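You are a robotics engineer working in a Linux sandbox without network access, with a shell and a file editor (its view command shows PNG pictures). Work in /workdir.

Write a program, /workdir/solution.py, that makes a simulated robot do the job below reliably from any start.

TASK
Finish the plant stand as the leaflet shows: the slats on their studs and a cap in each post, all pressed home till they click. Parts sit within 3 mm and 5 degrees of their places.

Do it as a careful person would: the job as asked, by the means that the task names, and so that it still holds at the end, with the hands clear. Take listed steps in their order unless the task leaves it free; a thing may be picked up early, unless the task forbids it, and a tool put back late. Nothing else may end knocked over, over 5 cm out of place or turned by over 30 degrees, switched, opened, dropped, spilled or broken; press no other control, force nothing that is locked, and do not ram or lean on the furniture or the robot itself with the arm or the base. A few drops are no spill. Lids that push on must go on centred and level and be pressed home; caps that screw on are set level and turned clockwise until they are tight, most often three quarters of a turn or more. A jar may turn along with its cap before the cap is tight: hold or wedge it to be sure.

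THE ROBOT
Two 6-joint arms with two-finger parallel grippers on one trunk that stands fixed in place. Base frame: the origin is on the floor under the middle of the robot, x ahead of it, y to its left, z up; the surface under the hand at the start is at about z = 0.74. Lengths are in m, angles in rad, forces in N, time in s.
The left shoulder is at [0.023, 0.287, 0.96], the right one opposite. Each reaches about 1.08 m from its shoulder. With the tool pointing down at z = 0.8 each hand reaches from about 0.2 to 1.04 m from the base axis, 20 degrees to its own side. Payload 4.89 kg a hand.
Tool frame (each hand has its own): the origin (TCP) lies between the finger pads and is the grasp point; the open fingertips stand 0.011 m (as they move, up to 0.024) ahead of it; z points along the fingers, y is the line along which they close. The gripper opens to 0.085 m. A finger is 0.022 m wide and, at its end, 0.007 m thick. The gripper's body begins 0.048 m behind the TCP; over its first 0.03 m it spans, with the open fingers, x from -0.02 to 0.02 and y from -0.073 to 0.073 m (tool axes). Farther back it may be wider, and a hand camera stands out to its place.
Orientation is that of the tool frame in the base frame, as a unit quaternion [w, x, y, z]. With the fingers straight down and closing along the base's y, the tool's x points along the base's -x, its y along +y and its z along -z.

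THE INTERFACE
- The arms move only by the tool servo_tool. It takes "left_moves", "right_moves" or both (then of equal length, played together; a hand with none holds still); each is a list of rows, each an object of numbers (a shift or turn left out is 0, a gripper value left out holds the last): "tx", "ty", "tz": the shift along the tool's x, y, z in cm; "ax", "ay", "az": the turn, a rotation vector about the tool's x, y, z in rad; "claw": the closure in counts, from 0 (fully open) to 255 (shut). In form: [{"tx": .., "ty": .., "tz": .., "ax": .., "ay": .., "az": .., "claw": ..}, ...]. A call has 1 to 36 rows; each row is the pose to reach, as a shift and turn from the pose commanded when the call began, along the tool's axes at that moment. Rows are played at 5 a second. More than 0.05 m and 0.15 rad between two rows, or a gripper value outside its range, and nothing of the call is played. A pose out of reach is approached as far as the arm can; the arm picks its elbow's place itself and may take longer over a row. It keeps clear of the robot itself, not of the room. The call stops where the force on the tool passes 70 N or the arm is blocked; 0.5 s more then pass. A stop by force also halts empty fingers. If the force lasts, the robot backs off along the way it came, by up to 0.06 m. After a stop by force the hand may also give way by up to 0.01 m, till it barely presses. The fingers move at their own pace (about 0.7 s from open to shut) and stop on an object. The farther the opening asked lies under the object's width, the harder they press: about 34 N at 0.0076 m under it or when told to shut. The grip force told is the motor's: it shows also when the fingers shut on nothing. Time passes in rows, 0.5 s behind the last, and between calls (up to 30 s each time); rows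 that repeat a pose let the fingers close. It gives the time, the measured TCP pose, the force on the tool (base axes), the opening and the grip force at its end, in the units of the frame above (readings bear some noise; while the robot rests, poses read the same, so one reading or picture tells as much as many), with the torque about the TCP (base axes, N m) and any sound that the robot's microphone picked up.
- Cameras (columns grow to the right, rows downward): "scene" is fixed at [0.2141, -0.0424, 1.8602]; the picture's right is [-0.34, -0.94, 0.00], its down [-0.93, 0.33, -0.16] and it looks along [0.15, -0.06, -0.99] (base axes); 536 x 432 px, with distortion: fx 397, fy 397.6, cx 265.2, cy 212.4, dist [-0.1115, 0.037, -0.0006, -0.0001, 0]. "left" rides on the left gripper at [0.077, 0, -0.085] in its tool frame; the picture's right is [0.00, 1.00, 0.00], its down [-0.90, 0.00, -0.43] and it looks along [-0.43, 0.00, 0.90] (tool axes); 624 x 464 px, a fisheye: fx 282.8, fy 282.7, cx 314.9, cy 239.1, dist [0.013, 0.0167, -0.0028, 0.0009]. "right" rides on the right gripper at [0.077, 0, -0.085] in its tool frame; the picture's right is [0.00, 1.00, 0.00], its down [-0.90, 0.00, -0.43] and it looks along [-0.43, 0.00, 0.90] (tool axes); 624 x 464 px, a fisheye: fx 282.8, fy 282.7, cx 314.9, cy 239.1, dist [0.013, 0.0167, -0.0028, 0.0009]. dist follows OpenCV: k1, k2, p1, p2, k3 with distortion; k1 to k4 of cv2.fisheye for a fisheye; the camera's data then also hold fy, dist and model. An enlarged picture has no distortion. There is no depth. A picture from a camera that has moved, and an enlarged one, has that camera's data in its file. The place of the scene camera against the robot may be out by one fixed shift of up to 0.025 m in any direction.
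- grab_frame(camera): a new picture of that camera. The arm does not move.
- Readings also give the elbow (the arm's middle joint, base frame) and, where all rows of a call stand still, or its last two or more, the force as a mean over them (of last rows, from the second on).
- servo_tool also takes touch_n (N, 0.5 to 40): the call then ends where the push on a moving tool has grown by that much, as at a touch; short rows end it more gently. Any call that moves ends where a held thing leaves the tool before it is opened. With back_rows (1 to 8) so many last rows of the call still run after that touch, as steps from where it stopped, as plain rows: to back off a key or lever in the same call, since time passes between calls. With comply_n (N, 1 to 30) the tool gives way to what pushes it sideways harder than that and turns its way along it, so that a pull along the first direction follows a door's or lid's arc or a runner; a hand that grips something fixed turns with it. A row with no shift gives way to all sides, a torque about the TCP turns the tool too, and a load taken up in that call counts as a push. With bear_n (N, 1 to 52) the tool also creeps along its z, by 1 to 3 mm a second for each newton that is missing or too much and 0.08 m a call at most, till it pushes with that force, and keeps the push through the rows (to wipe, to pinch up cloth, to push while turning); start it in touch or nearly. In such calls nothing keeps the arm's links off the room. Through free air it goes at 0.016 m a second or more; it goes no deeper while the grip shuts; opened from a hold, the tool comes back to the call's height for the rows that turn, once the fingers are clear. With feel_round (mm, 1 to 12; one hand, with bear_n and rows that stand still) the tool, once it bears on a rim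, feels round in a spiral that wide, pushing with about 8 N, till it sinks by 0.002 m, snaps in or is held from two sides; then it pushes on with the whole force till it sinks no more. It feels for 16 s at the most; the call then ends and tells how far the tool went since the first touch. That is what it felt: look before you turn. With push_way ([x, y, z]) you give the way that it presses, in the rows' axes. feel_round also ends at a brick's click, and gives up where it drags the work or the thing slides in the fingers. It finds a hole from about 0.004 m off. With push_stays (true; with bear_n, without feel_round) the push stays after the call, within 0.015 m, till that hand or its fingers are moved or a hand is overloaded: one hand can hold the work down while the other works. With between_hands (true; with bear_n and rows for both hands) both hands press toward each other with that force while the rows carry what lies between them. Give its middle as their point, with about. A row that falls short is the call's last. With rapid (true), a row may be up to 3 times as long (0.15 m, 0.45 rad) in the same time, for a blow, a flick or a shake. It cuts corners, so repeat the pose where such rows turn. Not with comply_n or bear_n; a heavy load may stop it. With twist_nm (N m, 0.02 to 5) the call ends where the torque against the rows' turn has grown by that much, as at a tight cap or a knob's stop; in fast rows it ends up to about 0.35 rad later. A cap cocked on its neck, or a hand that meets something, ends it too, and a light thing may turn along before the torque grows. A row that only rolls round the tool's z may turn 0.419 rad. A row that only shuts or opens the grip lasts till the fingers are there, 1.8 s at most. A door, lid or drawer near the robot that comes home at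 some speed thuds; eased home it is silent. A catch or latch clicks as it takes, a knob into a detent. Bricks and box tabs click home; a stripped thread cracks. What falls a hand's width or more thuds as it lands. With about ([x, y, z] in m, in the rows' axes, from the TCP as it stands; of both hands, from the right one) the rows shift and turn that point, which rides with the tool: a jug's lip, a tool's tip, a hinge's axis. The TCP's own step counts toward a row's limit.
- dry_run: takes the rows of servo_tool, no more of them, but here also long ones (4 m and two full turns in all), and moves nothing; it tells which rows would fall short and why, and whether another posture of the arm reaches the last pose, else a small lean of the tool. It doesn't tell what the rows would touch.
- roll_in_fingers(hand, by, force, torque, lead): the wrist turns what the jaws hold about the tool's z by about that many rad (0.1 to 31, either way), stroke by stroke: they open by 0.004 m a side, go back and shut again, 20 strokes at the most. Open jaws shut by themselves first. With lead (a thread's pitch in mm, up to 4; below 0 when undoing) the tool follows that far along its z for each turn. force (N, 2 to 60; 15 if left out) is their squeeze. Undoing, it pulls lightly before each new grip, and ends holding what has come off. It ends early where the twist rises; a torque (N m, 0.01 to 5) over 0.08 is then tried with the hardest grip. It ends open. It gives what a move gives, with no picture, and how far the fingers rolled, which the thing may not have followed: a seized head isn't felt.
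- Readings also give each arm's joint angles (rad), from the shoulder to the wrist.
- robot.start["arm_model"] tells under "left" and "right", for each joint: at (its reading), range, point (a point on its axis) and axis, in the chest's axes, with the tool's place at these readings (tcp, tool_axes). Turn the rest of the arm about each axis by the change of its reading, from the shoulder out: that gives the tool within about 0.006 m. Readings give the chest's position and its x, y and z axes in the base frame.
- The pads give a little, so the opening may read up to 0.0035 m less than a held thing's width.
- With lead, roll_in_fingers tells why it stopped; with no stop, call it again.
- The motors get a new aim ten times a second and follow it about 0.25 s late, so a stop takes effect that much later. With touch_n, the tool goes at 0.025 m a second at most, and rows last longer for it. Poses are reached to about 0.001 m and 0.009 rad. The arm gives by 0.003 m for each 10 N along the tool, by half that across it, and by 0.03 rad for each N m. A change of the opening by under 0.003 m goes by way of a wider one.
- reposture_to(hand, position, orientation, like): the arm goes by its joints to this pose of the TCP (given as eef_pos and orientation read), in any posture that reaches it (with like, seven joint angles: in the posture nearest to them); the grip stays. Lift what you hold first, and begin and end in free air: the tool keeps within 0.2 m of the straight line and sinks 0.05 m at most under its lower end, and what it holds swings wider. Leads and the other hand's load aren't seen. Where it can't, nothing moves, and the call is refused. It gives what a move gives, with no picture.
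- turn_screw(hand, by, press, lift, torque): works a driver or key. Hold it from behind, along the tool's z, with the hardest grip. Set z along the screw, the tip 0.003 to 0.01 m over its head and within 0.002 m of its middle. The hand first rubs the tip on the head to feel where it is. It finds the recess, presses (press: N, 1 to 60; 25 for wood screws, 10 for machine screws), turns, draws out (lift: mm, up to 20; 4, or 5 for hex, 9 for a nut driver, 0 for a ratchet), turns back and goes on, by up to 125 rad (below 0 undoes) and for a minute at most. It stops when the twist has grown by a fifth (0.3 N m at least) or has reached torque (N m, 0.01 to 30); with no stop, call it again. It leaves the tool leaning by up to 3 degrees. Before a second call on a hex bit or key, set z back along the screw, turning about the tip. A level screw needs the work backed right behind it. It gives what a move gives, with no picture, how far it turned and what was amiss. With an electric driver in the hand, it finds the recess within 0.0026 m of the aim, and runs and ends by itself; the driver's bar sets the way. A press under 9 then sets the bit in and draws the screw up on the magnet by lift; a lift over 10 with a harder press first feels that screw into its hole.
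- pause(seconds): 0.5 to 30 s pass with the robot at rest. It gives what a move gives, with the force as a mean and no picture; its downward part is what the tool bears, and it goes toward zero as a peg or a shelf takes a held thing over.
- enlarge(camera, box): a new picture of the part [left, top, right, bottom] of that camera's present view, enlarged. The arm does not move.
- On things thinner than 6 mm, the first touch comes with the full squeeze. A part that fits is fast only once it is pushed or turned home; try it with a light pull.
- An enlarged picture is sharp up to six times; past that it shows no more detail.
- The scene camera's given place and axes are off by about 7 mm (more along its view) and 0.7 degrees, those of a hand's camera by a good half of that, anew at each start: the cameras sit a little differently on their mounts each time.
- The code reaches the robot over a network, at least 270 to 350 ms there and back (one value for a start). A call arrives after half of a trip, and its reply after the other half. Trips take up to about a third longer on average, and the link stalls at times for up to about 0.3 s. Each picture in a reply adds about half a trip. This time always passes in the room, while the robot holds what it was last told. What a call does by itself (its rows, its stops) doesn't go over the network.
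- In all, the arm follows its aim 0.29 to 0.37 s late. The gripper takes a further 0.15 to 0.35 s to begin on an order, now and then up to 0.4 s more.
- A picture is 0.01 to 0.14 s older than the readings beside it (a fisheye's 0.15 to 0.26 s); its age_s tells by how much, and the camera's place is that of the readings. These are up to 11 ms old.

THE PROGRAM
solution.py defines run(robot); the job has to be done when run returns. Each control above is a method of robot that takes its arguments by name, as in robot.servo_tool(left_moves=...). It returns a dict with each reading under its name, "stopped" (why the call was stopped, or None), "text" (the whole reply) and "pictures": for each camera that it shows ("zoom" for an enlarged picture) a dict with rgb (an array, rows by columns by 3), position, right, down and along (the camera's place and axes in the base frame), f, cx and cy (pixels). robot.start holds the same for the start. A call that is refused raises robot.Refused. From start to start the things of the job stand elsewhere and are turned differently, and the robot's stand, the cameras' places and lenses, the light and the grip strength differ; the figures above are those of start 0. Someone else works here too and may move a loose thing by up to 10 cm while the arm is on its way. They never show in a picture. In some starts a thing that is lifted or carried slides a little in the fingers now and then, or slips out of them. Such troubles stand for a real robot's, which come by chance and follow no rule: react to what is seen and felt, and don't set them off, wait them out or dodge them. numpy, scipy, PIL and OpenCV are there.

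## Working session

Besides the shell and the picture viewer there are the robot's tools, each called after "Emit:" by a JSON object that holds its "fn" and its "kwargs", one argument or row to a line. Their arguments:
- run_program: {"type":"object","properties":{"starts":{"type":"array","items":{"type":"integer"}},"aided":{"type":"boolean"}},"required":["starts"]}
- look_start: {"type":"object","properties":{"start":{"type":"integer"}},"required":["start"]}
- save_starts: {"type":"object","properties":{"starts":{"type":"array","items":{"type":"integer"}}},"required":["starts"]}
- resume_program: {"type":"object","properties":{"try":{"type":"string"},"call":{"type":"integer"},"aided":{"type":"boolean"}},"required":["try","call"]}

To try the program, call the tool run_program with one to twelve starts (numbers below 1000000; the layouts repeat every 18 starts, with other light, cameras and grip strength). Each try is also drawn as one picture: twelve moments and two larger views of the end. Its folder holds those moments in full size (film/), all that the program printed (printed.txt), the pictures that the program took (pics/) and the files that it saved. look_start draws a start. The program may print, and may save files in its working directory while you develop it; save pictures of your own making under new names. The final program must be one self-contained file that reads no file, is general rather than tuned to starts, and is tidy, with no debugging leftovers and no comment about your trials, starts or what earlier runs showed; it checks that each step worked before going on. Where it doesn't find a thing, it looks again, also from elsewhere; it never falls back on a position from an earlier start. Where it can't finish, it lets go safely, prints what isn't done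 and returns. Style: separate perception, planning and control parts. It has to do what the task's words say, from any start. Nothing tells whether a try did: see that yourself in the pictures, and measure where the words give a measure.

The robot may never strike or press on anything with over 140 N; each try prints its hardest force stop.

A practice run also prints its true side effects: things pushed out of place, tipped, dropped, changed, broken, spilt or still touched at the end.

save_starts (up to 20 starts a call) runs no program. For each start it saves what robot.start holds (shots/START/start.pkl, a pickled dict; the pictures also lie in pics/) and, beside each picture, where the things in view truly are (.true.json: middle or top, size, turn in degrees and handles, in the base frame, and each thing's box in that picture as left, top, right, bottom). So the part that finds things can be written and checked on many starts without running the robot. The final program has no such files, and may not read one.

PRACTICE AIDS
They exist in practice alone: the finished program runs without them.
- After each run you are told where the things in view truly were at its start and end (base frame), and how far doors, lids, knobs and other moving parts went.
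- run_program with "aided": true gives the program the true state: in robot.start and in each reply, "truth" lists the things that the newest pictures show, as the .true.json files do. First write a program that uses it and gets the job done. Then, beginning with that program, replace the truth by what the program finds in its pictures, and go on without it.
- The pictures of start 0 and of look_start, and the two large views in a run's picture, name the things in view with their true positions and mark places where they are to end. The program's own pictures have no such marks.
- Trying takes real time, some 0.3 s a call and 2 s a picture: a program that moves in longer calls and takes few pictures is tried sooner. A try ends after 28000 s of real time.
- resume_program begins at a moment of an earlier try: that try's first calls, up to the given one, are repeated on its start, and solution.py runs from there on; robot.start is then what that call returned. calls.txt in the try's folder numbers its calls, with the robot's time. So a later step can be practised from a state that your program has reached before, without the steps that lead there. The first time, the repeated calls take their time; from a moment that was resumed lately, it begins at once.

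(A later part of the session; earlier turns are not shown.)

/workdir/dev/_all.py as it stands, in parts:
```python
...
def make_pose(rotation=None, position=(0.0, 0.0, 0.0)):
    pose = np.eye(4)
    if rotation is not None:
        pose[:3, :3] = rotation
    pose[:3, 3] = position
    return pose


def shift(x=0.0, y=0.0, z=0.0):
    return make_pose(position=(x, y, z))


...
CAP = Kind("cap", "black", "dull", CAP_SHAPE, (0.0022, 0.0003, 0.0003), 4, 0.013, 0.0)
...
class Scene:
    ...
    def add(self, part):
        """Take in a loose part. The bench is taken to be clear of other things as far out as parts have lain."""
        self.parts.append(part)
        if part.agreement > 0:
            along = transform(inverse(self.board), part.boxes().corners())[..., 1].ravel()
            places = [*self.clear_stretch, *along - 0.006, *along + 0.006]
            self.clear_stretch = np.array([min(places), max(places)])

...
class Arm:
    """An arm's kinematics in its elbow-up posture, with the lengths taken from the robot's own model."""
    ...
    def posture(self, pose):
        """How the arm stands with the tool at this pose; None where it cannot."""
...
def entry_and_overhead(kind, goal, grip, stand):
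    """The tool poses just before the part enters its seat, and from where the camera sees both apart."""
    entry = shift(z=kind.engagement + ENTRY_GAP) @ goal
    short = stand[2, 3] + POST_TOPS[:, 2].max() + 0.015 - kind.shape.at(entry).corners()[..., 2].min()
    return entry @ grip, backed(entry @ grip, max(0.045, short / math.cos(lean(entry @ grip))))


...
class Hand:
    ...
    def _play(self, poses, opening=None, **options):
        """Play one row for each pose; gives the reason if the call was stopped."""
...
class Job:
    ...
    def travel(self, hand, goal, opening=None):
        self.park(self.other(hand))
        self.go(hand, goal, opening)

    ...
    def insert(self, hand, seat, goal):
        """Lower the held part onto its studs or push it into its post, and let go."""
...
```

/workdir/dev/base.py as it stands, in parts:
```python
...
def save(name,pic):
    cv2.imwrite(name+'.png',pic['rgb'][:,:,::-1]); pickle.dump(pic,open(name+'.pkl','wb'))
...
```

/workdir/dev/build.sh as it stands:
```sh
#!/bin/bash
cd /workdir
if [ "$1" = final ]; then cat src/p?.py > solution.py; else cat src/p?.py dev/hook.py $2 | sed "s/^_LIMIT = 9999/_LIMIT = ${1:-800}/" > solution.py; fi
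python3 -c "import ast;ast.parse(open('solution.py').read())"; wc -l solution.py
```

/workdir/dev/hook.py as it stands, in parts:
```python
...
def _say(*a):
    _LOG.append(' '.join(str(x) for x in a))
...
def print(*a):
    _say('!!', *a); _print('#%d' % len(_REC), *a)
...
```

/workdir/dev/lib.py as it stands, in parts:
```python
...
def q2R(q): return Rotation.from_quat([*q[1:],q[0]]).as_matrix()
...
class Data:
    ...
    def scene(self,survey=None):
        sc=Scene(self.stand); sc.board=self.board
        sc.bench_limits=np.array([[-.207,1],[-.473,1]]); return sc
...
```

```bash
cd /workdir; rm -rf /tmp/src_v9; cp -r src /tmp/src_v9; cat dev/x_stress.py; cat dev/chk.py
```

```text
# ----- dev only: provoke the rare cases
_gb, _aim = Job.get_bearings, Job.aim
_S = {}
def _push(self, part, way, length):
    self.inspect(part)
    plans = list(filter(None, (self.planner(h, without=part).shove(part, way, length(part)) for h in self.hands.values())))
    _say('@@ TEST push', part.kind.name, part.pose[:3, 3] * 1000, way, length(part), len(plans))
    if plans:
        try:
            self.shove(part, min(plans, key=lambda p: p.cost))
        except Setback as e:
            _say('@@ setback', e); self.recover()
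    return bool(plans)
def _get_bearings(self):
    _gb(self)
    sc = self.scene; rng = _S['rng'] = np.random.default_rng(int(self.link.robot.start['pictures']['scene']['rgb'].sum()))
    _S['drop'] = {'low slat %d' % rng.integers(1, 4), 'high slat %d' % rng.integers(1, 4), *('cap %d' % k for k in rng.choice(6, 2, replace=False) + 1)}
    loc = lambda p: transform(inverse(sc.stand), p.pose[:3, 3])
    if not _PUSH: return
    slat = min(sc.loose_parts(SLAT), key=lambda p: abs(loc(p)[1]))
    _push(self, slat, -np.sign(loc(slat)[1]) * sc.stand[:3, 1], lambda p: abs(loc(p)[1]) - 0.1825 - 0.015 - 0.001)
    for cap in sorted((p for p in sc.loose_parts(CAP) if abs(loc(p)[1]) < 0.19), key=lambda p: -loc(p)[0]):
        if _push(self, cap, sc.stand[:3, 0], lambda p: -0.108 - loc(p)[0]): break
Job.get_bearings = _get_bearings
def _aim2(self, hand, seat, goal):
    if seat.name in _S['drop']:
        _S['drop'].discard(seat.name); rng = _S['rng']
        over = entry_and_overhead(seat.kind, goal, hand.load.grip, self.scene.stand)[1]
        off = np.array([*rng.uniform(-.03, .03, 2), rng.uniform(0, .02)])
        self.travel(hand, shift(*off) @ over)
        _say('@@ TEST drop', seat.name, off * 1000)
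        hand._play([hand.pose] * 2, 0.06)
    return _aim(self, hand, seat, goal)
Job.aim = _aim2
_PUSH = True
import sys,re
# short digest of runs
for run in sys.argv[1:]:
    L=open(f'/workdir/runs/{run}/log.txt').read().splitlines()
    snaps=sum(l.count('snap') for l in L); 
    print('==',run,'snaps',snaps,'pops',sum(l.count('pop') for l in L),'stages',sum('stage' in l for l in L),'shoves',sum('plan_shove' in l for l in L),'fallen',sum('find_fallen' in l for l in L))
    last=''
    for l in L:
        if l.startswith('#'): last=l.split()[0]
        if l.startswith('!!') or 'thud' in l or 'Traceback' in l: print('  ',last,l.strip()[:140])
```

```bash
cd /workdir; cat > dev/x_stress2.py <<'E'


# ----- dev only: let every cap fall once beside its post
_aim = Job.aim
_S = {'done': set()}
def _aim2(self, hand, seat, goal):
    if seat.kind is CAP and seat.name not in _S['done']:
        _S['done'].add(seat.name)
        rng = _S.setdefault('rng', np.random.default_rng(int(self.link.robot.start['pictures']['scene']['rgb'].sum())))
        over = entry_and_overhead(seat.kind, goal, hand.load.grip, self.scene.stand)[1]
        side = np.sign(seat.place[0, 3])
        off = self.scene.stand[:3, :3] @ (side * rng.uniform(-.04, .012), rng.uniform(-.015, .015), 0)
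        self.travel(hand, shift(*off) @ over)
        _say('!! TEST drop', seat.name, off * 1000)
        hand._play([hand.pose] * 2, 0.06)
    return _aim(self, hand, seat, goal)
Job.aim = _aim2
E
dev/build.sh 1300 dev/x_stress2.py
```

```text
2442 solution.py
```

Emit:
{"fn": "run_program", "kwargs": {
  "starts": [18,19,24,25],
  "aided": true
}}

```text
start 18: the program ran to its end; ended at 2637 s after 1017 calls; force stops 0; side effects: none; picture: runs/031_start18/film.png
truly, at the start (base frame, m): wooden slat middle [0.49, 0.235, 0.757], turned -90.0 degrees; wooden slat middle [0.49, 0.3, 0.757], turned -90.0 degrees; wooden slat middle [0.49, 0.365, 0.757], turned -90.0 degrees; wooden slat middle [0.49, -0.255, 0.757], turned -90.0 degrees; wooden slat middle [0.49, -0.32, 0.757], turned -90.0 degrees; wooden slat middle [0.49, -0.385, 0.757], turned -90.0 degrees; square tube cap middle [0.301, -0.04, 0.761], turned 174.0 degrees; square tube cap middle [0.308, 0.213, 0.761], turned 25.0 degrees; square tube cap middle [0.534, 0.419, 0.751], turned -169.0 degrees; square tube cap middle [0.318, -0.324, 0.761], turned 8.0 degrees; square tube cap middle [0.404, -0.435, 0.751], turned 116.0 degrees; square tube cap middle [0.341, -0.437, 0.751], turned 93.0 degrees; stand frame middle [0.48, -0.01, 0.823], turned -90.0 degrees; stand parts board middle [0.455, -0.01, 0.745], turned -90.0 degrees; stand leaflet middle [0.773, 0.093, 0.873], turned -79.0 degrees
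truly, at the end (base frame, m): wooden slat middle [0.477, 0.028, 0.823], turned -90.0 degrees; wooden slat middle [0.477, 0.075, 0.823], turned -90.0 degrees; wooden slat middle [0.477, 0.122, 0.823], turned -90.0 degrees; wooden slat middle [0.477, -0.048, 0.883], turned -90.0 degrees; wooden slat middle [0.477, -0.095, 0.883], turned -90.0 degrees; wooden slat middle [0.477, -0.142, 0.883], turned -90.0 degrees; square tube cap middle [0.382, 0.16, 0.835], turned -90.0 degrees; square tube cap middle [0.572, 0.16, 0.835], turned 0.0 degrees; square tube cap middle [0.572, -0.01, 0.895], turned -90.0 degrees; square tube cap middle [0.382, -0.01, 0.895], turned -90.0 degrees; square tube cap middle [0.572, -0.18, 0.895], turned -90.0 degrees; square tube cap middle [0.382, -0.18, 0.895], turned -90.0 degrees; red tape gun middle [0.464, 0.564, 0.769], turned 10.0 degrees
truly, parts that move: fittings carton back top flap turns from 90 (shut) to 0 (open) degrees: 0 at the start, 0 to 0 on the way, 0 at the end; fittings carton right top flap turns from 90 (shut) to 0 (open) degrees: -0 at the start, -0 to -0 on the way, -0 at the end; fittings carton right wall turns from 90 (shut) to 0 (open) degrees: 2 at the start, 2 to 2 on the way, 2 at the end; fittings carton back bottom flap turns from 90 (shut) to 0 (open) degrees: 0 at the start, 0 to 0 on the way, 0 at the end; fittings carton back wall turns from 90 (shut) to 0 (open) degrees: 178 at the start, 178 to 178 on the way, 178 at the end; fittings carton right bottom flap turns from 90 (shut) to 0 (open) degrees: -0 at the start, -0 to -0 on the way, -0 at the end
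#237 cap 1: the cap has left the fingers
#313 cap 2: the cap has left the fingers
#481 cap 3: the cap has left the fingers
#526 cap 3: the cap cannot be set in as it is held
#606 cap 4: the cap has left the fingers
#667 cap 5: the cap has left the fingers
#818 cap 5: the stand's posts are not where they were
#854 cap 5: the stand's posts are not where they were
#897 cap 5: the stand's posts are not where they were
#937 cap 6: the cap has left the fingers
#1017 Pressed, but not heard to click: cap 5
calls 1017

start 19: the program ran to its end; ended at 2368 s after 750 calls; force stops 0; side effects: none; picture: runs/031_start19/film.png
truly, at the start (base frame, m): wooden slat middle [0.852, 0.214, 0.757], turned 94.0 degrees; wooden slat middle [0.84, 0.3, 0.757], turned -90.0 degrees; wooden slat middle [0.73, 0.365, 0.757], turned -94.0 degrees; wooden slat middle [0.84, -0.255, 0.757], turned -90.0 degrees; wooden slat middle [0.84, -0.32, 0.757], turned -90.0 degrees; wooden slat middle [0.864, -0.448, 0.747], turned -87.0 degrees; square tube cap middle [0.644, -0.011, 0.761], turned 131.0 degrees; square tube cap middle [0.804, 0.44, 0.751], turned -47.0 degrees; square tube cap middle [0.627, 0.432, 0.751], turned 163.0 degrees; square tube cap middle [0.682, -0.089, 0.761], turned -24.0 degrees; square tube cap middle [0.613, -0.309, 0.751], turned 14.0 degrees; square tube cap middle [0.705, -0.436, 0.751], turned 31.0 degrees; stand frame middle [0.83, -0.01, 0.823], turned -90.0 degrees; stand parts board middle [0.805, -0.01, 0.745], turned -90.0 degrees
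truly, at the end (base frame, m): wooden slat middle [0.832, 0.027, 0.823], turned 90.0 degrees; wooden slat middle [0.832, 0.074, 0.823], turned -90.0 degrees; wooden slat middle [0.832, 0.121, 0.823], turned -90.0 degrees; wooden slat middle [0.832, -0.049, 0.883], turned -90.0 degrees; wooden slat middle [0.832, -0.096, 0.883], turned -90.0 degrees; wooden slat middle [0.832, -0.143, 0.883], turned -90.0 degrees; square tube cap middle [0.737, 0.159, 0.835], turned 180.0 degrees; square tube cap middle [0.927, 0.159, 0.835], turned 90.0 degrees; square tube cap middle [0.797, 0.161, 0.794], turned 149.0 degrees; square tube cap middle [0.838, -0.055, 0.761], turned 9.0 degrees; square tube cap middle [0.927, -0.011, 0.895], turned 89.0 degrees; square tube cap middle [0.737, -0.011, 0.895], turned 0.0 degrees
truly, parts that move: fittings carton right bottom flap turns from 90 (shut) to 0 (open) degrees: -0 at the start, -0 to -0 on the way, -0 at the end; fittings carton right wall turns from 90 (shut) to 0 (open) degrees: 2 at the start, 2 to 2 on the way, 2 at the end; fittings carton back top flap turns from 90 (shut) to 0 (open) degrees: 0 at the start, 0 to 0 on the way, 0 at the end; fittings carton back bottom flap turns from 90 (shut) to 0 (open) degrees: 0 at the start, 0 to 0 on the way, 0 at the end; fittings carton right top flap turns from 90 (shut) to 0 (open) degrees: -0 at the start, -0 to -0 on the way, -0 at the end; fittings carton back wall turns from 90 (shut) to 0 (open) degrees: 178 at the start, 178 to 178 on the way, 178 at the end
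#221 cap 1: the cap has left the fingers
#304 cap 2: the cap has left the fingers
#371 cap 3: the cap has left the fingers
#392 cap 3: there is no way to take that cap
#396 cap 3: there is no way to take that cap
#439 cap 4: the cap has left the fingers
#568 cap 5: there is no way to take that cap
#573 cap 5: there is no way to take that cap
#702 cap 5: there is no way to take that cap
#707 cap 5: there is no way to take that cap
#711 cap 5: there is no way to take that cap
#715 cap 5: there is no way to take that cap
#719 cap 5: there is no way to take that cap
#724 cap 5: there is no way to take that cap
#728 cap 5: there is no way to take that cap
#732 cap 5: there is no way to take that cap
#736 cap 5: there is no way to take that cap
#740 cap 5: there is no way to take that cap
#744 cap 5: there is no way to take that cap
#748 cap 5: there is no way to take that cap
#748 The job stops: cap 5 cannot be done
#750 Not mounted: cap 5, cap 6
calls 750

start 24: the program ran to its end; ended at 2929 s after 919 calls; force stops 0; side effects: ps plug0 on the floor; picture: runs/031_start24/film.png
truly, at the start (base frame, m): wooden slat middle [0.902, 0.067, 0.757], turned -135.0 degrees; wooden slat middle [0.948, 0.113, 0.757], turned -135.0 degrees; wooden slat middle [0.971, 0.285, 0.747], turned 45.0 degrees; wooden slat middle [0.555, -0.279, 0.757], turned -135.0 degrees; wooden slat middle [0.509, -0.325, 0.757], turned -135.0 degrees; wooden slat middle [0.37, -0.349, 0.754], turned 54.0 degrees; square tube cap middle [0.813, 0.31, 0.752], turned -84.0 degrees; square tube cap middle [0.984, 0.2, 0.761], turned 31.0 degrees; square tube cap middle [0.679, 0.082, 0.761], turned -109.0 degrees; square tube cap middle [0.438, -0.127, 0.761], turned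 31.0 degrees; square tube cap middle [0.431, -0.195, 0.761], turned -162.0 degrees; square tube cap middle [0.595, -0.032, 0.761], turned -50.0 degrees; stand frame middle [0.721, -0.099, 0.823], turned -135.0 degrees; stand leaflet middle [0.856, -0.383, 0.873], turned -141.0 degrees; stand parts board middle [0.704, -0.081, 0.745], turned -135.0 degrees
truly, at the end (base frame, m): wooden slat middle [0.748, -0.072, 0.823], turned -135.0 degrees; wooden slat middle [0.781, -0.039, 0.823], turned -135.0 degrees; wooden slat middle [0.815, -0.006, 0.823], turned 45.0 degrees; wooden slat middle [0.694, -0.126, 0.883], turned -135.0 degrees; wooden slat middle [0.661, -0.159, 0.883], turned -135.0 degrees; wooden slat middle [0.628, -0.192, 0.883], turned 45.0 degrees; square tube cap middle [0.774, 0.088, 0.835], turned -45.0 degrees; square tube cap middle [0.909, -0.046, 0.835], turned -45.0 degrees; square tube cap middle [0.654, -0.032, 0.895], turned -45.0 degrees; square tube cap middle [0.788, -0.166, 0.895], turned -135.0 degrees; square tube cap middle [0.782, 0.021, 0.761], turned 63.0 degrees
truly, parts that move: fittings carton right bottom flap turns from 90 (shut) to 0 (open) degrees: -0 at the start, -0 to -0 on the way, -0 at the end; fittings carton right wall turns from 90 (shut) to 0 (open) degrees: 2 at the start, 2 to 2 on the way, 2 at the end; fittings carton back bottom flap turns from 90 (shut) to 0 (open) degrees: 0 at the start, 0 to 0 on the way, 0 at the end; fittings carton back wall turns from 90 (shut) to 0 (open) degrees: 178 at the start, 178 to 178 on the way, 178 at the end; fittings carton back top flap turns from 90 (shut) to 0 (open) degrees: 0 at the start, 0 to 0 on the way, 0 at the end; fittings carton right top flap turns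 from 90 (shut) to 0 (open) degrees: -0 at the start, -0 to -0 on the way, -0 at the end
#228 cap 1: the cap has left the fingers
#333 cap 2: the cap has left the fingers
#385 cap 2: the cap has left the fingers
#477 cap 3: the cap has left the fingers
#513 cap 3: there is no way to take that cap
#518 cap 3: there is no way to take that cap
#564 cap 4: the cap has left the fingers
#720 cap 5: there is no way to take that cap
#726 cap 5: there is no way to take that cap
#731 cap 5: there is no way to take that cap
#872 cap 5: there is no way to take that cap
#877 cap 5: there is no way to take that cap
#882 cap 5: there is no way to take that cap
#887 cap 5: there is no way to take that cap
#892 cap 5: there is no way to take that cap
#897 cap 5: there is no way to take that cap
#902 cap 5: there is no way to take that cap
#907 cap 5: there is no way to take that cap
#912 cap 5: there is no way to take that cap
#917 cap 5: there is no way to take that cap
#917 The job stops: cap 5 cannot be done
#919 Not mounted: cap 5, cap 6
calls 919

start 25: the program ran to its end; ended at 3314 s after 1214 calls; force stops 0; side effects: ps plug4 is still touched; picture: runs/031_start25/film.png
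truly, at the start (base frame, m): wooden slat middle [0.482, 0.342, 0.757], turned -91.0 degrees; wooden slat middle [0.349, 0.484, 0.747], turned -98.0 degrees; wooden slat middle [0.44, 0.415, 0.757], turned -90.0 degrees; wooden slat middle [0.44, -0.205, 0.757], turned -90.0 degrees; wooden slat middle [0.44, -0.27, 0.757], turned -90.0 degrees; wooden slat middle [0.44, -0.335, 0.757], turned -90.0 degrees; square tube cap middle [0.212, 0.141, 0.752], turned 93.0 degrees; square tube cap middle [0.217, 0.407, 0.752], turned -69.0 degrees; square tube cap middle [0.326, 0.253, 0.761], turned 30.0 degrees; square tube cap middle [0.258, 0.049, 0.761], turned 166.0 degrees; square tube cap middle [0.47, -0.395, 0.751], turned 90.0 degrees; square tube cap middle [0.532, -0.391, 0.752], turned 29.0 degrees; stand frame middle [0.43, 0.04, 0.823], turned -90.0 degrees; stand leaflet middle [0.722, 0.09, 0.873], turned -96.0 degrees; stand parts board middle [0.405, 0.04, 0.745], turned -90.0 degrees
truly, at the end (base frame, m): wooden slat middle [0.433, 0.078, 0.823], turned -90.0 degrees; wooden slat middle [0.433, 0.172, 0.823], turned -90.0 degrees; wooden slat middle [0.433, 0.125, 0.823], turned -90.0 degrees; wooden slat middle [0.433, 0.002, 0.883], turned -90.0 degrees; wooden slat middle [0.433, -0.045, 0.883], turned -90.0 degrees; wooden slat middle [0.433, -0.092, 0.883], turned -90.0 degrees; square tube cap middle [0.338, 0.21, 0.835], turned -180.0 degrees; square tube cap middle [0.338, 0.04, 0.895], turned 180.0 degrees; square tube cap middle [0.528, 0.21, 0.835], turned 89.0 degrees; square tube cap middle [0.528, 0.04, 0.895], turned 90.0 degrees; square tube cap middle [0.528, -0.13, 0.895], turned -180.0 degrees
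truly, parts that move: fittings carton right wall turns from 90 (shut) to 0 (open) degrees: 2 at the start, 2 to 2 on the way, 2 at the end; fittings carton back wall turns from 90 (shut) to 0 (open) degrees: 178 at the start, 178 to 178 on the way, 178 at the end; fittings carton back top flap turns from 90 (shut) to 0 (open) degrees: 0 at the start, 0 to 0 on the way, 0 at the end; fittings carton back bottom flap turns from 90 (shut) to 0 (open) degrees: 0 at the start, 0 to 0 on the way, 0 at the end; fittings carton right bottom flap turns from 90 (shut) to 0 (open) degrees: -0 at the start, -0 to -0 on the way, -0 at the end; fittings carton right top flap turns from 90 (shut) to 0 (open) degrees: -0 at the start, -0 to -0 on the way, -0 at the end
#238 cap 1: the cap has left the fingers
#368 cap 2: the cap has left the fingers
#454 cap 3: the cap has left the fingers
#702 cap 4: the cap has left the fingers
#878 cap 5: the cap has left the fingers
#1000 cap 6: the cap has left the fingers
#1213 The job stops: cap 6 cannot be done
#1214 Not mounted: cap 6
calls 1214
```

```bash
cd /workdir; f(){ grep -vE "measure_part|update_parts|settle|search_stand|find_fallen|admit" runs/031_start$1/log.txt | awk -v a=$2 -v b=$3 '{if(match($0,/#[0-9]+/)) n=substr($0,RSTART+1,RLENGTH-1)+0; if(n>=a&&n<=b) print}' | tr -s ' ' | cut -c1-135; }; f 25 1000 1214 | grep -vE "feel|set_open" ; echo; f 25 1190 1214
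```

```text
 #1000 2685.5 ['heard: thud, thud', 'hardest press of base, trunk or arm so far: 81 N', 'stops so far: 1']
!! cap 6: the cap has left the fingers
 #1001 2688.6 ['hardest press of base, trunk or arm so far: 81 N', 'stops so far: 1']
 #1003 2693.3 ['hardest press of base, trunk or arm so far: 81 N', 'stops so far: 1']
 #1005 2698.6 ['hardest press of base, trunk or arm so far: 81 N', 'stops so far: 1']
 #1007 2704.1 ['hardest press of base, trunk or arm so far: 81 N', 'stops so far: 1']
 #1008 2705.4 ['hardest press of base, trunk or arm so far: 81 N', 'stops so far: 1']
#1009 has_dropped_in cap 6 False 
 #1010 2711.5 ['hardest press of base, trunk or arm so far: 81 N', 'stops so far: 1']
 #1011 2713.5 ['hardest press of base, trunk or arm so far: 81 N', 'stops so far: 1']
 #1012 2716.9 ['hardest press of base, trunk or arm so far: 81 N', 'stops so far: 1']
 #1014 2721.5 ['hardest press of base, trunk or arm so far: 81 N', 'stops so far: 1']
 #1016 2727.1 ['hardest press of base, trunk or arm so far: 81 N', 'stops so far: 1']
 #1017 2728.4 ['hardest press of base, trunk or arm so far: 81 N', 'stops so far: 1']
 #1019 2733.8 ['hardest press of base, trunk or arm so far: 81 N', 'stops so far: 1']
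 #1020 2735.8 ['hardest press of base, trunk or arm so far: 81 N', 'stops so far: 1']
 #1022 2739.4 ['hardest press of base, trunk or arm so far: 81 N', 'stops so far: 1']
 #1024 2744.8 ['hardest press of base, trunk or arm so far: 81 N', 'stops so far: 1']
 #1025 2747.0 ['hardest press of base, trunk or arm so far: 81 N', 'stops so far: 1']
 #1026 2752.1 ['hardest press of base, trunk or arm so far: 81 N', 'stops so far: 1']
 #1027 2753.8 ['hardest press of base, trunk or arm so far: 81 N', 'stops so far: 1']
 #1029 2758.1 ['hardest press of base, trunk or arm so far: 81 N', 'stops so far: 1']
 #1031 2763.5 ['hardest press of base, trunk or arm so far: 81 N', 'stops so far: 1']
 #1032 2766.1 ['hardest press of base, trunk or arm so far: 81 N', 'stops so far: 1']
 #1034 2770.1 ['hardest press of base, trunk or arm so far: 81 N', 'stops so far: 1']
 #1036 2775.6 ['hardest press of base, trunk or arm so far: 81 N', 'stops so far: 1']
 #1037 2777.3 ['hardest press of base, trunk or arm so far: 81 N', 'stops so far: 1']
 #1039 2781.9 ['hardest press of base, trunk or arm so far: 81 N', 'stops so far: 1']
 #1041 2786.3 ['hardest press of base, trunk or arm so far: 81 N', 'stops so far: 1']
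 #1043 2791.6 ['hardest press of base, trunk or arm so far: 81 N', 'stops so far: 1']
 #1044 2795.4 ['hardest press of base, trunk or arm so far: 81 N', 'stops so far: 1']
 #1046 2800.8 ['hardest press of base, trunk or arm so far: 81 N', 'stops so far: 1']
 #1047 2803.2 ['hardest press of base, trunk or arm so far: 81 N', 'stops so far: 1']
 #1049 2808.1 ['hardest press of base, trunk or arm so far: 81 N', 'stops so far: 1']
 #1051 2813.1 ['hardest press of base, trunk or arm so far: 81 N', 'stops so far: 1']
 #1053 2821.8 ['hardest press of base, trunk or arm so far: 81 N', 'stops so far: 1']
 #1054 2825.9 ['hardest press of base, trunk or arm so far: 81 N', 'stops so far: 1']
 #1056 2831.7 ['hardest press of base, trunk or arm so far: 81 N', 'stops so far: 1']
 #1057 2833.7 ['hardest press of base, trunk or arm so far: 81 N', 'stops so far: 1']
 #1059 2839.7 ['hardest press of base, trunk or arm so far: 81 N', 'stops so far: 1']
 #1060 2841.0 ['hardest press of base, trunk or arm so far: 81 N', 'stops so far: 1']
 #1062 2847.1 ['hardest press of base, trunk or arm so far: 81 N', 'stops so far: 1']
 #1063 2851.9 ['hardest press of base, trunk or arm so far: 81 N', 'stops so far: 1']
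 #1064 2856.1 ['hardest press of base, trunk or arm so far: 81 N', 'stops so far: 1']
 #1066 2861.9 ['hardest press of base, trunk or arm so far: 81 N', 'stops so far: 1']
 #1068 2867.5 ['hardest press of base, trunk or arm so far: 81 N', 'stops so far: 1']
 #1069 2872.3 ['hardest press of base, trunk or arm so far: 81 N', 'stops so far: 1']
 #1070 2876.7 ['hardest press of base, trunk or arm so far: 81 N', 'stops so far: 1']
 #1072 2882.8 ['hardest press of base, trunk or arm so far: 81 N', 'stops so far: 1']
 #1073 2884.9 ['hardest press of base, trunk or arm so far: 81 N', 'stops so far: 1']
 #1075 2890.8 ['hardest press of base, trunk or arm so far: 81 N', 'stops so far: 1']
 #1076 2895.3 ['hardest press of base, trunk or arm so far: 81 N', 'stops so far: 1']
 #1078 2902.4 ['hardest press of base, trunk or arm so far: 81 N', 'stops so far: 1']
 #1080 2906.3 ['hardest press of base, trunk or arm so far: 81 N', 'stops so far: 1']
 #1082 2912.4 ['hardest press of base, trunk or arm so far: 81 N', 'stops so far: 1']
 #1083 2915.6 ['hardest press of base, trunk or arm so far: 81 N', 'stops so far: 1']
 #1085 2922.1 ['hardest press of base, trunk or arm so far: 81 N', 'stops so far: 1']
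 #1086 2926.8 ['hardest press of base, trunk or arm so far: 81 N', 'stops so far: 1']
 #1087 2928.4 ['hardest press of base, trunk or arm so far: 81 N', 'stops so far: 1']
 #1089 2938.0 ['hardest press of base, trunk or arm so far: 81 N', 'stops so far: 1']
 #1091 2943.4 ['hardest press of base, trunk or arm so far: 81 N', 'stops so far: 1']
 #1092 2946.2 ['hardest press of base, trunk or arm so far: 81 N', 'stops so far: 1']
 #1094 2950.6 ['hardest press of base, trunk or arm so far: 81 N', 'stops so far: 1']
 #1096 2956.0 ['hardest press of base, trunk or arm so far: 81 N', 'stops so far: 1']
 #1097 2958.4 ['hardest press of base, trunk or arm so far: 81 N', 'stops so far: 1']
 #1099 2962.2 ['hardest press of base, trunk or arm so far: 81 N', 'stops so far: 1']
 #1101 2967.8 ['hardest press of base, trunk or arm so far: 81 N', 'stops so far: 1']
 #1102 2972.6 ['hardest press of base, trunk or arm so far: 81 N', 'stops so far: 1']
 #1103 2976.9 ['hardest press of base, trunk or arm so far: 81 N', 'stops so far: 1']
 #1105 2981.3 ['hardest press of base, trunk or arm so far: 81 N', 'stops so far: 1']
 #1107 2986.8 ['hardest press of base, trunk or arm so far: 81 N', 'stops so far: 1']
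 #1108 2988.2 ['hardest press of base, trunk or arm so far: 81 N', 'stops so far: 1']
 #1110 2992.2 ['hardest press of base, trunk or arm so far: 81 N', 'stops so far: 1']
 #1112 2997.6 ['hardest press of base, trunk or arm so far: 81 N', 'stops so far: 1']
 #1113 2999.3 ['hardest press of base, trunk or arm so far: 81 N', 'stops so far: 1']
 #1115 3003.7 ['hardest press of base, trunk or arm so far: 81 N', 'stops so far: 1']
 #1117 3008.1 ['hardest press of base, trunk or arm so far: 81 N', 'stops so far: 1']
 #1119 3013.3 ['hardest press of base, trunk or arm so far: 81 N', 'stops so far: 1']
 #1120 3017.1 ['hardest press of base, trunk or arm so far: 81 N', 'stops so far: 1']
 #1122 3022.5 ['hardest press of base, trunk or arm so far: 81 N', 'stops so far: 1']
 #1123 3024.7 ['hardest press of base, trunk or arm so far: 81 N', 'stops so far: 1']
 #1125 3029.5 ['hardest press of base, trunk or arm so far: 81 N', 'stops so far: 1']
 #1127 3034.5 ['hardest press of base, trunk or arm so far: 81 N', 'stops so far: 1']
 #1129 3040.2 ['hardest press of base, trunk or arm so far: 81 N', 'stops so far: 1']
 #1131 3044.8 ['hardest press of base, trunk or arm so far: 81 N', 'stops so far: 1']
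 #1133 3050.4 ['hardest press of base, trunk or arm so far: 81 N', 'stops so far: 1']
 #1134 3051.8 ['hardest press of base, trunk or arm so far: 81 N', 'stops so far: 1']
 #1136 3057.3 ['hardest press of base, trunk or arm so far: 81 N', 'stops so far: 1']
 #1137 3061.0 ['hardest press of base, trunk or arm so far: 81 N', 'stops so far: 1']
#1138 has_dropped_in cap 6 False 
 #1139 3074.5 ['hardest press of base, trunk or arm so far: 81 N', 'stops so far: 1']
 #1141 3080.0 ['hardest press of base, trunk or arm so far: 81 N', 'stops so far: 1']
 #1142 3082.3 ['hardest press of base, trunk or arm so far: 81 N', 'stops so far: 1']
 #1144 3087.8 ['hardest press of base, trunk or arm so far: 81 N', 'stops so far: 1']
 #1145 3089.2 ['hardest press of base, trunk or arm so far: 81 N', 'stops so far: 1']
 #1147 3094.3 ['hardest press of base, trunk or arm so far: 81 N', 'stops so far: 1']
#1148 has_dropped_in cap 6 False 
 #1149 3104.4 ['hardest press of base, trunk or arm so far: 81 N', 'stops so far: 1']
 #1151 3109.8 ['hardest press of base, trunk or arm so far: 81 N', 'stops so far: 1']
 #1152 3112.1 ['hardest press of base, trunk or arm so far: 81 N', 'stops so far: 1']
 #1153 3116.7 ['hardest press of base, trunk or arm so far: 81 N', 'stops so far: 1']
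 #1155 3120.7 ['hardest press of base, trunk or arm so far: 81 N', 'stops so far: 1']
 #1157 3125.8 ['hardest press of base, trunk or arm so far: 81 N', 'stops so far: 1']
#1158 has_dropped_in cap 6 False 
 #1159 3129.9 ['hardest press of base, trunk or arm so far: 81 N', 'stops so far: 1']
 #1161 3135.3 ['hardest press of base, trunk or arm so far: 81 N', 'stops so far: 1']
 #1162 3136.9 ['hardest press of base, trunk or arm so far: 81 N', 'stops so far: 1']
 #1164 3142.3 ['hardest press of base, trunk or arm so far: 81 N', 'stops so far: 1']
 #1165 3144.1 ['hardest press of base, trunk or arm so far: 81 N', 'stops so far: 1']
 #1167 3149.5 ['hardest press of base, trunk or arm so far: 81 N', 'stops so far: 1']
 #1168 3153.4 ['hardest press of base, trunk or arm so far: 81 N', 'stops so far: 1']
#1169 has_dropped_in cap 6 False 
 #1170 3165.9 ['hardest press of base, trunk or arm so far: 81 N', 'stops so far: 1']
 #1172 3171.3 ['hardest press of base, trunk or arm so far: 81 N', 'stops so far: 1']
 #1173 3172.9 ['hardest press of base, trunk or arm so far: 81 N', 'stops so far: 1']
 #1175 3177.9 ['hardest press of base, trunk or arm so far: 81 N', 'stops so far: 1']
 #1177 3183.4 ['hardest press of base, trunk or arm so far: 81 N', 'stops so far: 1']
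 #1178 3186.5 ['hardest press of base, trunk or arm so far: 81 N', 'stops so far: 1']
#1179 has_dropped_in cap 6 False 
 #1180 3200.2 ['hardest press of base, trunk or arm so far: 81 N', 'stops so far: 1']
 #1182 3204.6 ['hardest press of base, trunk or arm so far: 81 N', 'stops so far: 1']
 #1184 3210.0 ['hardest press of base, trunk or arm so far: 81 N', 'stops so far: 1']
 #1185 3213.1 ['hardest press of base, trunk or arm so far: 81 N', 'stops so far: 1']
 #1187 3218.5 ['hardest press of base, trunk or arm so far: 81 N', 'stops so far: 1']
 #1188 3223.3 ['hardest press of base, trunk or arm so far: 81 N', 'stops so far: 1']
#1189 has_dropped_in cap 6 False 
 #1190 3236.2 ['hardest press of base, trunk or arm so far: 81 N', 'stops so far: 1']
 #1191 3240.2 ['hardest press of base, trunk or arm so far: 81 N', 'stops so far: 1']
 #1193 3245.6 ['hardest press of base, trunk or arm so far: 81 N', 'stops so far: 1']
 #1194 3247.9 ['hardest press of base, trunk or arm so far: 81 N', 'stops so far: 1']
 #1196 3252.9 ['hardest press of base, trunk or arm so far: 81 N', 'stops so far: 1']
 #1198 3258.4 ['hardest press of base, trunk or arm so far: 81 N', 'stops so far: 1']
 #1199 3261.5 ['hardest press of base, trunk or arm so far: 81 N', 'stops so far: 1']
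 #1200 3266.3 ['hardest press of base, trunk or arm so far: 81 N', 'stops so far: 1']
 #1201 3268.1 ['hardest press of base, trunk or arm so far: 81 N', 'stops so far: 1']
#1202 has_dropped_in cap 6 False 
 #1203 3280.8 ['hardest press of base, trunk or arm so far: 81 N', 'stops so far: 1']
 #1204 3282.5 ['hardest press of base, trunk or arm so far: 81 N', 'stops so far: 1']
 #1205 3285.3 ['hardest press of base, trunk or arm so far: 81 N', 'stops so far: 1']
 #1207 3290.7 ['hardest press of base, trunk or arm so far: 81 N', 'stops so far: 1']
 #1208 3292.3 ['hardest press of base, trunk or arm so far: 81 N', 'stops so far: 1']
 #1210 3295.6 ['hardest press of base, trunk or arm so far: 81 N', 'stops so far: 1']
 #1212 3300.5 ['hardest press of base, trunk or arm so far: 81 N', 'stops so far: 1']
#1213 has_dropped_in cap 6 False 
!! The job stops: cap 6 cannot be done
 #1214 3313.9 ['hardest press of base, trunk or arm so far: 81 N', 'stops so far: 1']
!! Not mounted: cap 6

 #1190 3236.2 ['hardest press of base, trunk or arm so far: 81 N', 'stops so far: 1']
 #1191 3240.2 ['hardest press of base, trunk or arm so far: 81 N', 'stops so far: 1']
 #1193 3245.6 ['hardest press of base, trunk or arm so far: 81 N', 'stops so far: 1']
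 #1194 3247.9 ['hardest press of base, trunk or arm so far: 81 N', 'stops so far: 1']
 #1196 3252.9 ['hardest press of base, trunk or arm so far: 81 N', 'stops so far: 1']
 #1198 3258.4 ['hardest press of base, trunk or arm so far: 81 N', 'stops so far: 1']
 #1199 3261.5 ['hardest press of base, trunk or arm so far: 81 N', 'stops so far: 1']
 #1200 3266.3 ['hardest press of base, trunk or arm so far: 81 N', 'stops so far: 1']
 #1201 3268.1 ['hardest press of base, trunk or arm so far: 81 N', 'stops so far: 1']
#1202 has_dropped_in cap 6 False 
 #1203 3280.8 ['hardest press of base, trunk or arm so far: 81 N', 'stops so far: 1']
 #1204 3282.5 ['hardest press of base, trunk or arm so far: 81 N', 'stops so far: 1']
 #1205 3285.3 ['hardest press of base, trunk or arm so far: 81 N', 'stops so far: 1']
 #1207 3290.7 ['hardest press of base, trunk or arm so far: 81 N', 'stops so far: 1']
 #1208 3292.3 ['hardest press of base, trunk or arm so far: 81 N', 'stops so far: 1']
 #1210 3295.6 ['hardest press of base, trunk or arm so far: 81 N', 'stops so far: 1']
 #1212 3300.5 ['hardest press of base, trunk or arm so far: 81 N', 'stops so far: 1']
#1213 has_dropped_in cap 6 False 
!! The job stops: cap 6 cannot be done
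 #1214 3313.9 ['hardest press of base, trunk or arm so far: 81 N', 'stops so far: 1']
!! Not mounted: cap 6
```

```bash
cd /workdir; cat > dev/lg.sh <<'E'
#!/bin/bash
# dev/lg.sh RUN FROM TO [EXCLUDE] : short log
grep -vE "measure_part|update_parts|settle|search_stand|find_fallen|admit|[0-9] \['hardest press${4:+|$4}" /workdir/runs/$1/log.txt | awk -v a=$2 -v b=$3 '{if(match($0,/#[0-9]+/)) n=substr($0,RSTART+1,RLENGTH-1)+0; if(n>=a&&n<=b) print}' | sed "s/, 'hardest.*//" | tr -s ' ' | cut -c1-150
E
chmod +x dev/lg.sh; for r in runs/0[12]*/log.txt runs/03*/log.txt; do grep -m1 -H "hardest press" $r | cut -c1-250; done; python3 - <<'E'
import pickle,numpy as np
np.set_printoptions(precision=3,suppress=True,linewidth=170)
st,R,L=pickle.load(open('/workdir/runs/031_start25/rec.pkl','rb'))
k=next(i for i,(n,a,r) in enumerate(R) if isinstance(r,dict) and 'hardest' in r['text'])
for i in range(k-2,k+3):
    n,a,r=R[i]; side='left' if 'left_moves' in a or a.get('camera')=='left' else 'right'
    print(i+1,n,side,len(a.get(side+'_moves',[])),[x for x in a if 'moves' not in x],r['stopped'],np.array(r[side+'_eef_pos']),np.array(r[side+'_orientation']),np.array(r[side+'_joint angles']))
for i in range(998,1214):
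    r=R[i][2]
    for t in r.get('truth') or []:
        if 'cap' in t['name'] and not(abs(t['centre'][2]-.835)<.002 or abs(t['centre'][2]-.895)<.002) and i%12==0: print(i,t['centre'],R[i][1].get('camera'))
E
```

```text
runs/031_start25/log.txt:      #944 2532.8 ['the left forearm leant on something, up to 81 N', 'hardest press of base, trunk or arm so far: 81 N', 'stops so far: 1', 'stopped in row 16 (left hand): the arm was blocked (forearm on something outside); 
942 servo_tool left 2 [] None [ 0.489 -0.24   0.815] [0.308 0.001 0.951 0.001] [0.972 0.864 0.    1.438 2.688 2.077 0.869]
943 servo_tool left 2 [] None [ 0.489 -0.24   0.814] [0.308 0.001 0.951 0.001] [0.972 0.867 0.    1.438 2.691 2.077 0.869]
944 servo_tool left 17 ['touch_n'] stopped in row 16 (left hand): the arm was blocked (forearm on something outside); the commanded pose is now the measured one [ 0.489 -0.244  0.813] [ 0.312 -0.002  0.95  -0.012] [0.974 0.873 0.    1.442 2.724 2.068 0.871]
945 servo_tool left 2 [] None [ 0.489 -0.244  0.813] [ 0.312 -0.002  0.95  -0.011] [0.974 0.873 0.    1.442 2.723 2.07  0.871]
946 servo_tool left 7 [] None [ 0.472 -0.244  0.837] [ 0.312 -0.002  0.95  -0.011] [0.995 0.82  0.    1.466 2.686 2.077 0.894]
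1008 [0.101, 0.005, 0.149] right
1020 [0.101, 0.005, 0.149] left
1032 [0.101, 0.005, 0.149] right
1044 [0.101, 0.005, 0.149] left
1056 [0.101, 0.005, 0.149] None
1068 [0.1, 0.005, 0.149] None
1080 [0.1, 0.005, 0.149] left
1092 [0.1, 0.005, 0.149] left
1104 [0.1, 0.005, 0.149] None
1116 [0.1, 0.005, 0.149] None
1128 [0.1, 0.005, 0.149] None
1140 [0.1, 0.005, 0.149] None
1152 [0.1, 0.005, 0.149] None
1164 [0.1, 0.005, 0.149] None
1176 [0.1, 0.005, 0.149] None
1188 [0.1, 0.005, 0.149] right
1200 [0.1, 0.005, 0.149] None
1212 [0.1, 0.005, 0.149] left
```

```bash
cd /workdir; dev/lg.sh 031_start25 878 990 has_dropped | head -50; python3 - <<'E'
import sys; sys.path.insert(0,'dev')
from lib import *
st,R,L=pickle.load(open('/workdir/runs/031_start25/rec.pkl','rb'))
print([ {k:round(v,2) for k,v in r.items()} for r in R[943][1]['left_moves'][-1:]], R[943][1]['touch_n'])
for i in (940,942,943,944): r=R[i][2]; print(i+1,r['left_width'],r['left_contact_force'],r['left_ft_torque'],r['left_elbow'],r['right_eef_pos'])
arm=Arm(st['arm_model']['left'],make_pose(np.array(st['chest axes']).T,st['chest position'])); r=R[942][2]
t=make_pose(q2R(r['left_orientation']),r['left_eef_pos']); print(np.array(arm.posture(t).joints))
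E
```

```text
 #878 2331.9 ['heard: thud']
!! cap 5: the cap has left the fingers
#895 plan_transfer === cap 5 right stage[ 503.7 -240.2] lean0/0 open47 cost0.15 (17s)
#899 feel F5 left-0.7 off[ 0.4 0.6 -0.7] f[-0.3 0. 0.5] 
#900 set_opening 0.0 -> 25.2 f[-0.1 -0.4 0. ] 
#901 feel F8 left-0.4 off[-0.1 -0.4 0.4] f[0.5 0.6 0. ] 
#905 feel F3 left2.0 off[ 0.2 -0.1 2. ] f[ 0.1 -0.1 0.7] 
#906 set_opening 38.4 -> 38.9 f[ 0.8 -0.9 -0.7] 
#911 plan_transfer === cap 5 right stage[504.2 319.8] lean60/43 open47 cost4.22 (8s)
#915 feel F5 left1.1 off[ 1.3 -1.8 -0.9] f[-0.6 0. -1.1] 
#916 set_opening 0.0 -> 25.2 f[ 0.5 -0.1 0.6] 
#917 feel F8 left0.0 off[-0.8 0.7 -0. ] f[-0.6 0.4 -0.1] 
#922 feel F3 left2.8 off[-2.8 0.1 2.8] f[0.5 0.3 1.1] 
#923 set_opening 38.0 -> 37.7 f[-0.7 -0.3 0. ] 
#931 plan_transfer === cap 5 left stage[ 503.7 -240.2] lean41/36 open47 cost2.54 
#937 feel F5 left-0.5 off[-1.3 -0.3 0.4] f[ 0. -0.2 0. ] 
#938 set_opening 0.0 -> 24.9 f[ 0.2 -1.6 -0.3] 
#939 feel F8 left1.2 off[ 2.1 1. -1.2] f[-0.2 0.1 0.1] 
 #944 2532.8 ['the left forearm leant on something, up to 81 N'
#944 feel F3 left31.0 off[-0.6 -4.1 31. ] f[-0.5 1.4 0.5] 
#945 set_opening 38.1 -> 37.3 f[ 0. -0.8 -0.1] 
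#952 plan_transfer === cap 5 right seat lean0/0 open47 cost0.19 
#957 feel F5 left1.4 off[0.7 0.3 1.4] f[-0.2 -0.5 -0.4] 
#958 set_opening 0.0 -> 25.2 f[ 0.5 0.9 -0.1] 
#959 feel F8 left0.2 off[ 0.2 -0.8 -0.2] f[-0.8 0.5 -0.5] 
#961 measure_held ag0.80/0.00 n52 d[-0.5 0.1 -0.1 0.3 -0.9 -2.3] err[ 1. -0.1 -1.4] yaw-0/-179 tilt0/1 
#961 relocate True moved[ 0.2 0.1 -0. ] err[ 0.5 -0.3 -0.1] yaw-0/-90 tilt0/0
#967 feel F5 left0.8 off[-0.3 -0.3 0.8] f[1.4 1. 1.6] 
 #968 2591.6 ['heard: snap'
#968 feel F16 left5.6 off[0.5 0.4 5.6] f[-2.7 1.8 12.1] 
#969 set_opening 29.6 -> 30.0 f[-0.7 0. 0.6] 
#973 feel F5 left0.6 off[ 0.5 -1.1 0.6] f[ 0.1 0. -0.4] 
#974 feel F20 left17.2 off[ 0. -0.2 17.2] f[0.3 0.7 0.9] 
[{'tx': 1.81, 'ty': -0.03, 'tz': 2.58, 'ax': 0.0, 'ay': -0.0, 'az': -0.0}] 3
941 0.0249 [0.6, 0.1, -0.5] [-0.01, -0.02, 0.0] [0.2383, 0.1453, 1.2302] [0.4988, -0.4797, 1.206]
943 0.0249 [-0.1, -0.7, -0.2] [-0.03, 0.0, 0.01] [0.2358, 0.1448, 1.2358] [0.4988, -0.4797, 1.206]
944 0.0249 [-0.5, 1.4, 0.5] [0.01, 0.0, 0.01] [0.2358, 0.1505, 1.2327] [0.4987, -0.4798, 1.206]
945 0.0373 [0.0, -0.8, -0.1] [0.0, 0.02, 0.03] [0.2358, 0.1505, 1.2327] [0.4988, -0.4797, 1.206]
[[ 0.06    0.4201  0.9601]
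 [ 0.2425  0.1522  1.2349]
 [ 0.4062 -0.0883  0.9721]
 [ 0.3476 -0.2403  1.0098]]
```

```bash
cd /workdir; cat > solution.py <<'E'
def run(robot):
    for camera in ("scene", "right"):
        robot.grab_frame(camera=camera)
E
dev/lg.sh 031_start18 800 935 "has_dropped|set_opening" | head -48
```

```text
#810 plan_transfer === cap 5 right seat lean12/12 open47 cost1.30 
#813 feel F5 left-1.0 off[-0.9 -0.6 -0.8] f[-0.4 0.1 -0.2] 
#815 feel F8 left-0.8 off[-0.2 0.1 0.8] f[ 0.5 0.3 -0.3] 
#817 measure_held ag0.60/0.00 n49 d[ 0.6 0.1 0.2 -0.3 0.2 0.8] err[ 0.2 0.9 -0.6] yaw-0/90 tilt0/1 
#817 relocate False moved[0. 0. 0.] err[ 0.1 -0.8 0.1] yaw-0/-90 tilt0/0
#818 relocate False moved[0. 0. 0.] err[ 0.1 -0.8 0.1] yaw-0/-90 tilt0/0
!! cap 5: the stand's posts are not where they were
#822 feel F3 left2.1 off[ 2.3 -0.5 2.1] f[0.3 0.2 0.2] 
#838 relocate False moved[0. 0. 0.] err[0.1 1.2 0.1] yaw-1/-90 tilt0/0
#842 plan_transfer === cap 5 right seat lean0/0 open47 cost0.17 
#849 feel F5 left0.1 off[-0.5 0.2 0.1] f[-0.3 0.8 -0.3] 
#851 feel F8 left0.8 off[ 1.7 -0.3 -0.8] f[-0.1 -0.2 0.1] 
#853 measure_held ag0.73/0.00 n53 d[-0.2 0.2 0.1 -0.3 -0.2 0.8] err[ 0.9 1. -0.7] yaw-1/89 tilt0/1 
#853 relocate False moved[0. 0. 0.] err[0.1 1.2 0.1] yaw-1/-90 tilt0/0
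#854 relocate False moved[0. 0. 0.] err[0.1 1.2 0.1] yaw-1/-90 tilt0/0
!! cap 5: the stand's posts are not where they were
#857 feel F3 left2.0 off[-1.5 -0.4 2. ] f[-0.3 -0.5 0.4] 
#874 relocate True moved[-0.5 -0.6 1.6] err[-0.4 0.6 0.1] yaw0/-90 tilt0/0
#879 plan_transfer === cap 5 right seat lean0/0 open47 cost0.17 
#882 feel F5 left0.1 off[0.1 0.3 0.1] f[ 0.2 0.7 -0.3] 
#884 feel F8 left-0.2 off[-0.1 -0.2 0.2] f[ 0. 0.2 -1.5] 
#886 measure_held ag0.67/0.00 n52 d[ 0.5 -0. 0.1 -0.2 -0.4 0.9] err[ 0.7 0.5 -0.1] yaw-0/90 tilt0/0 
#886 relocate False moved[0. 0. 0.] err[-0.4 0.6 0.1] yaw0/-90 tilt0/0
#887 relocate True moved[ 0.1 -0.5 1.5] err[-0.3 0.1 0.1] yaw0/-90 tilt0/0
 #888 2299.4 ['heard: snap']
#893 feel F5 left20.4 off[-0. 0.6 20.4] f[-0.5 0.4 3.3] 
#896 measure_held ag0.83/0.00 n51 d[-0.3 0.6 -8.9 -0.9 -0.3 3.7] err[ 0.7 1.9 -1.2] yaw-0/90 tilt0/3 
#896 relocate False moved[0. 0. 0.] err[-0.3 0.1 0.1] yaw0/-90 tilt0/0
#897 relocate False moved[0. 0. 0.] err[-0.3 0.1 0.1] yaw0/-90 tilt0/0
!! cap 5: the stand's posts are not where they were
#900 feel F3 left2.1 off[0.3 0.9 2. ] f[0.8 0.1 0.9] 
#916 relocate False moved[0. 0. 0.] err[1.7 0.1 0.1] yaw-0/-90 tilt0/0
#920 feel F5 left-0.9 off[-0.8 -0.2 -0.9] f[ 0.6 -0.1 0.1] 
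#921 feel F20 left17.2 off[-1.2 0.3 17.2] f[-0.7 -0.8 1.1] 
#922 feel F30 left22.4 off[ 0.9 0.5 22.4] f[-1.6 -0.7 2.9] 
#923 feel F40 left27.3 off[ 0.2 0.3 27.3] f[-0.5 -0.2 2.7] 
#928 plan_transfer === cap 6 right seat lean0/0 open47 cost0.21 
#933 feel F5 left0.7 off[-0.5 -2.1 0.7] f[0.4 0.1 0.6] 
#935 feel F8 left0.9 off[-0.3 1.2 -0.9] f[-0.4 0.6 -0.3] 
!! TEST drop cap 6 [15.1 -9.9 0. ]
```

Emit:
{"fn": "resume_program", "kwargs": {
  "try": "031_start25",
  "call": 944,
  "aided": true
}}

```text
start 25: the program ran to its end; ended at 2534 s after 2 calls; force stops 0; side effects: ps plug5 is still touched; picture: runs/032_start25/film.png
truly, at the start (base frame, m): wooden slat middle [0.482, 0.342, 0.757], turned -91.0 degrees; wooden slat middle [0.349, 0.484, 0.747], turned -98.0 degrees; wooden slat middle [0.44, 0.415, 0.757], turned -90.0 degrees; wooden slat middle [0.44, -0.205, 0.757], turned -90.0 degrees; wooden slat middle [0.44, -0.27, 0.757], turned -90.0 degrees; wooden slat middle [0.44, -0.335, 0.757], turned -90.0 degrees; square tube cap middle [0.212, 0.141, 0.752], turned 93.0 degrees; square tube cap middle [0.217, 0.407, 0.752], turned -69.0 degrees; square tube cap middle [0.326, 0.253, 0.761], turned 30.0 degrees; square tube cap middle [0.258, 0.049, 0.761], turned 166.0 degrees; square tube cap middle [0.47, -0.395, 0.751], turned 90.0 degrees; square tube cap middle [0.532, -0.391, 0.752], turned 29.0 degrees; stand frame middle [0.43, 0.04, 0.823], turned -90.0 degrees; stand leaflet middle [0.722, 0.09, 0.873], turned -96.0 degrees; stand parts board middle [0.405, 0.04, 0.745], turned -90.0 degrees
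truly, at the end (base frame, m): wooden slat middle [0.433, 0.078, 0.823], turned -90.0 degrees; wooden slat middle [0.433, 0.172, 0.823], turned -90.0 degrees; wooden slat middle [0.433, 0.125, 0.823], turned -90.0 degrees; wooden slat middle [0.433, 0.002, 0.883], turned -90.0 degrees; wooden slat middle [0.433, -0.045, 0.883], turned -90.0 degrees; wooden slat middle [0.433, -0.092, 0.883], turned -90.0 degrees; square tube cap middle [0.338, 0.21, 0.835], turned -180.0 degrees; square tube cap middle [0.338, 0.04, 0.895], turned 180.0 degrees; square tube cap middle [0.528, 0.21, 0.835], turned 90.0 degrees; square tube cap middle [0.528, 0.04, 0.895], turned 90.0 degrees; square tube cap middle [0.47, -0.395, 0.751], turned 90.0 degrees; square tube cap middle [0.503, -0.245, 0.79], turned 180.0 degrees; stand frame middle [0.433, 0.04, 0.823], turned -90.0 degrees; stand parts board middle [0.405, 0.04, 0.745], turned -90.0 degrees; stand leaflet middle [0.722, 0.09, 0.873], turned -96.0 degrees
truly, parts that move: fittings carton right wall turns from 90 (shut) to 0 (open) degrees: 2 at the start, 2 to 2 on the way, 2 at the end; fittings carton right top flap turns from 90 (shut) to 0 (open) degrees: -0 at the start, -0 to -0 on the way, -0 at the end; fittings carton right bottom flap turns from 90 (shut) to 0 (open) degrees: -0 at the start, -0 to -0 on the way, -0 at the end
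```

```bash
cd /workdir; dev/build.sh final; ls runs/032_start25/film runs/032_start25/pics | tr '\n' ' '; python3 -c "
from PIL import Image
im=Image.open('/workdir/runs/032_start25/film.png'); w,h=im.size; print(w,h)
import glob
f=sorted(glob.glob('/workdir/runs/032_start25/film/*.png'))[-1]; a=Image.open(f); print(a.size)
P=sorted(glob.glob('/workdir/runs/032_start25/pics/*.png'),key=lambda f:int(f.split('/')[-1].split('_')[0]))[-2:]
W=Image.new('RGB',(1300,520)); W.paste(a.resize((650,520)),(0,0)); W.paste(Image.open(P[-1]).resize((650,484)),(650,0)); W.save('/tmp/a.png')"
```

```text
2333 solution.py
runs/032_start25/film: 00_0s.png 01_52s.png 02_142s.png 03_248s.png 04_389s.png 05_606s.png 06_935s.png 07_1154s.png 08_1426s.png 09_1755s.png 10_2398s.png 11_2534s.png  runs/032_start25/pics: 1017_scene.json 1017_scene.png 1018_right.json 1018_right.png 1280 1000
(640, 400)
```

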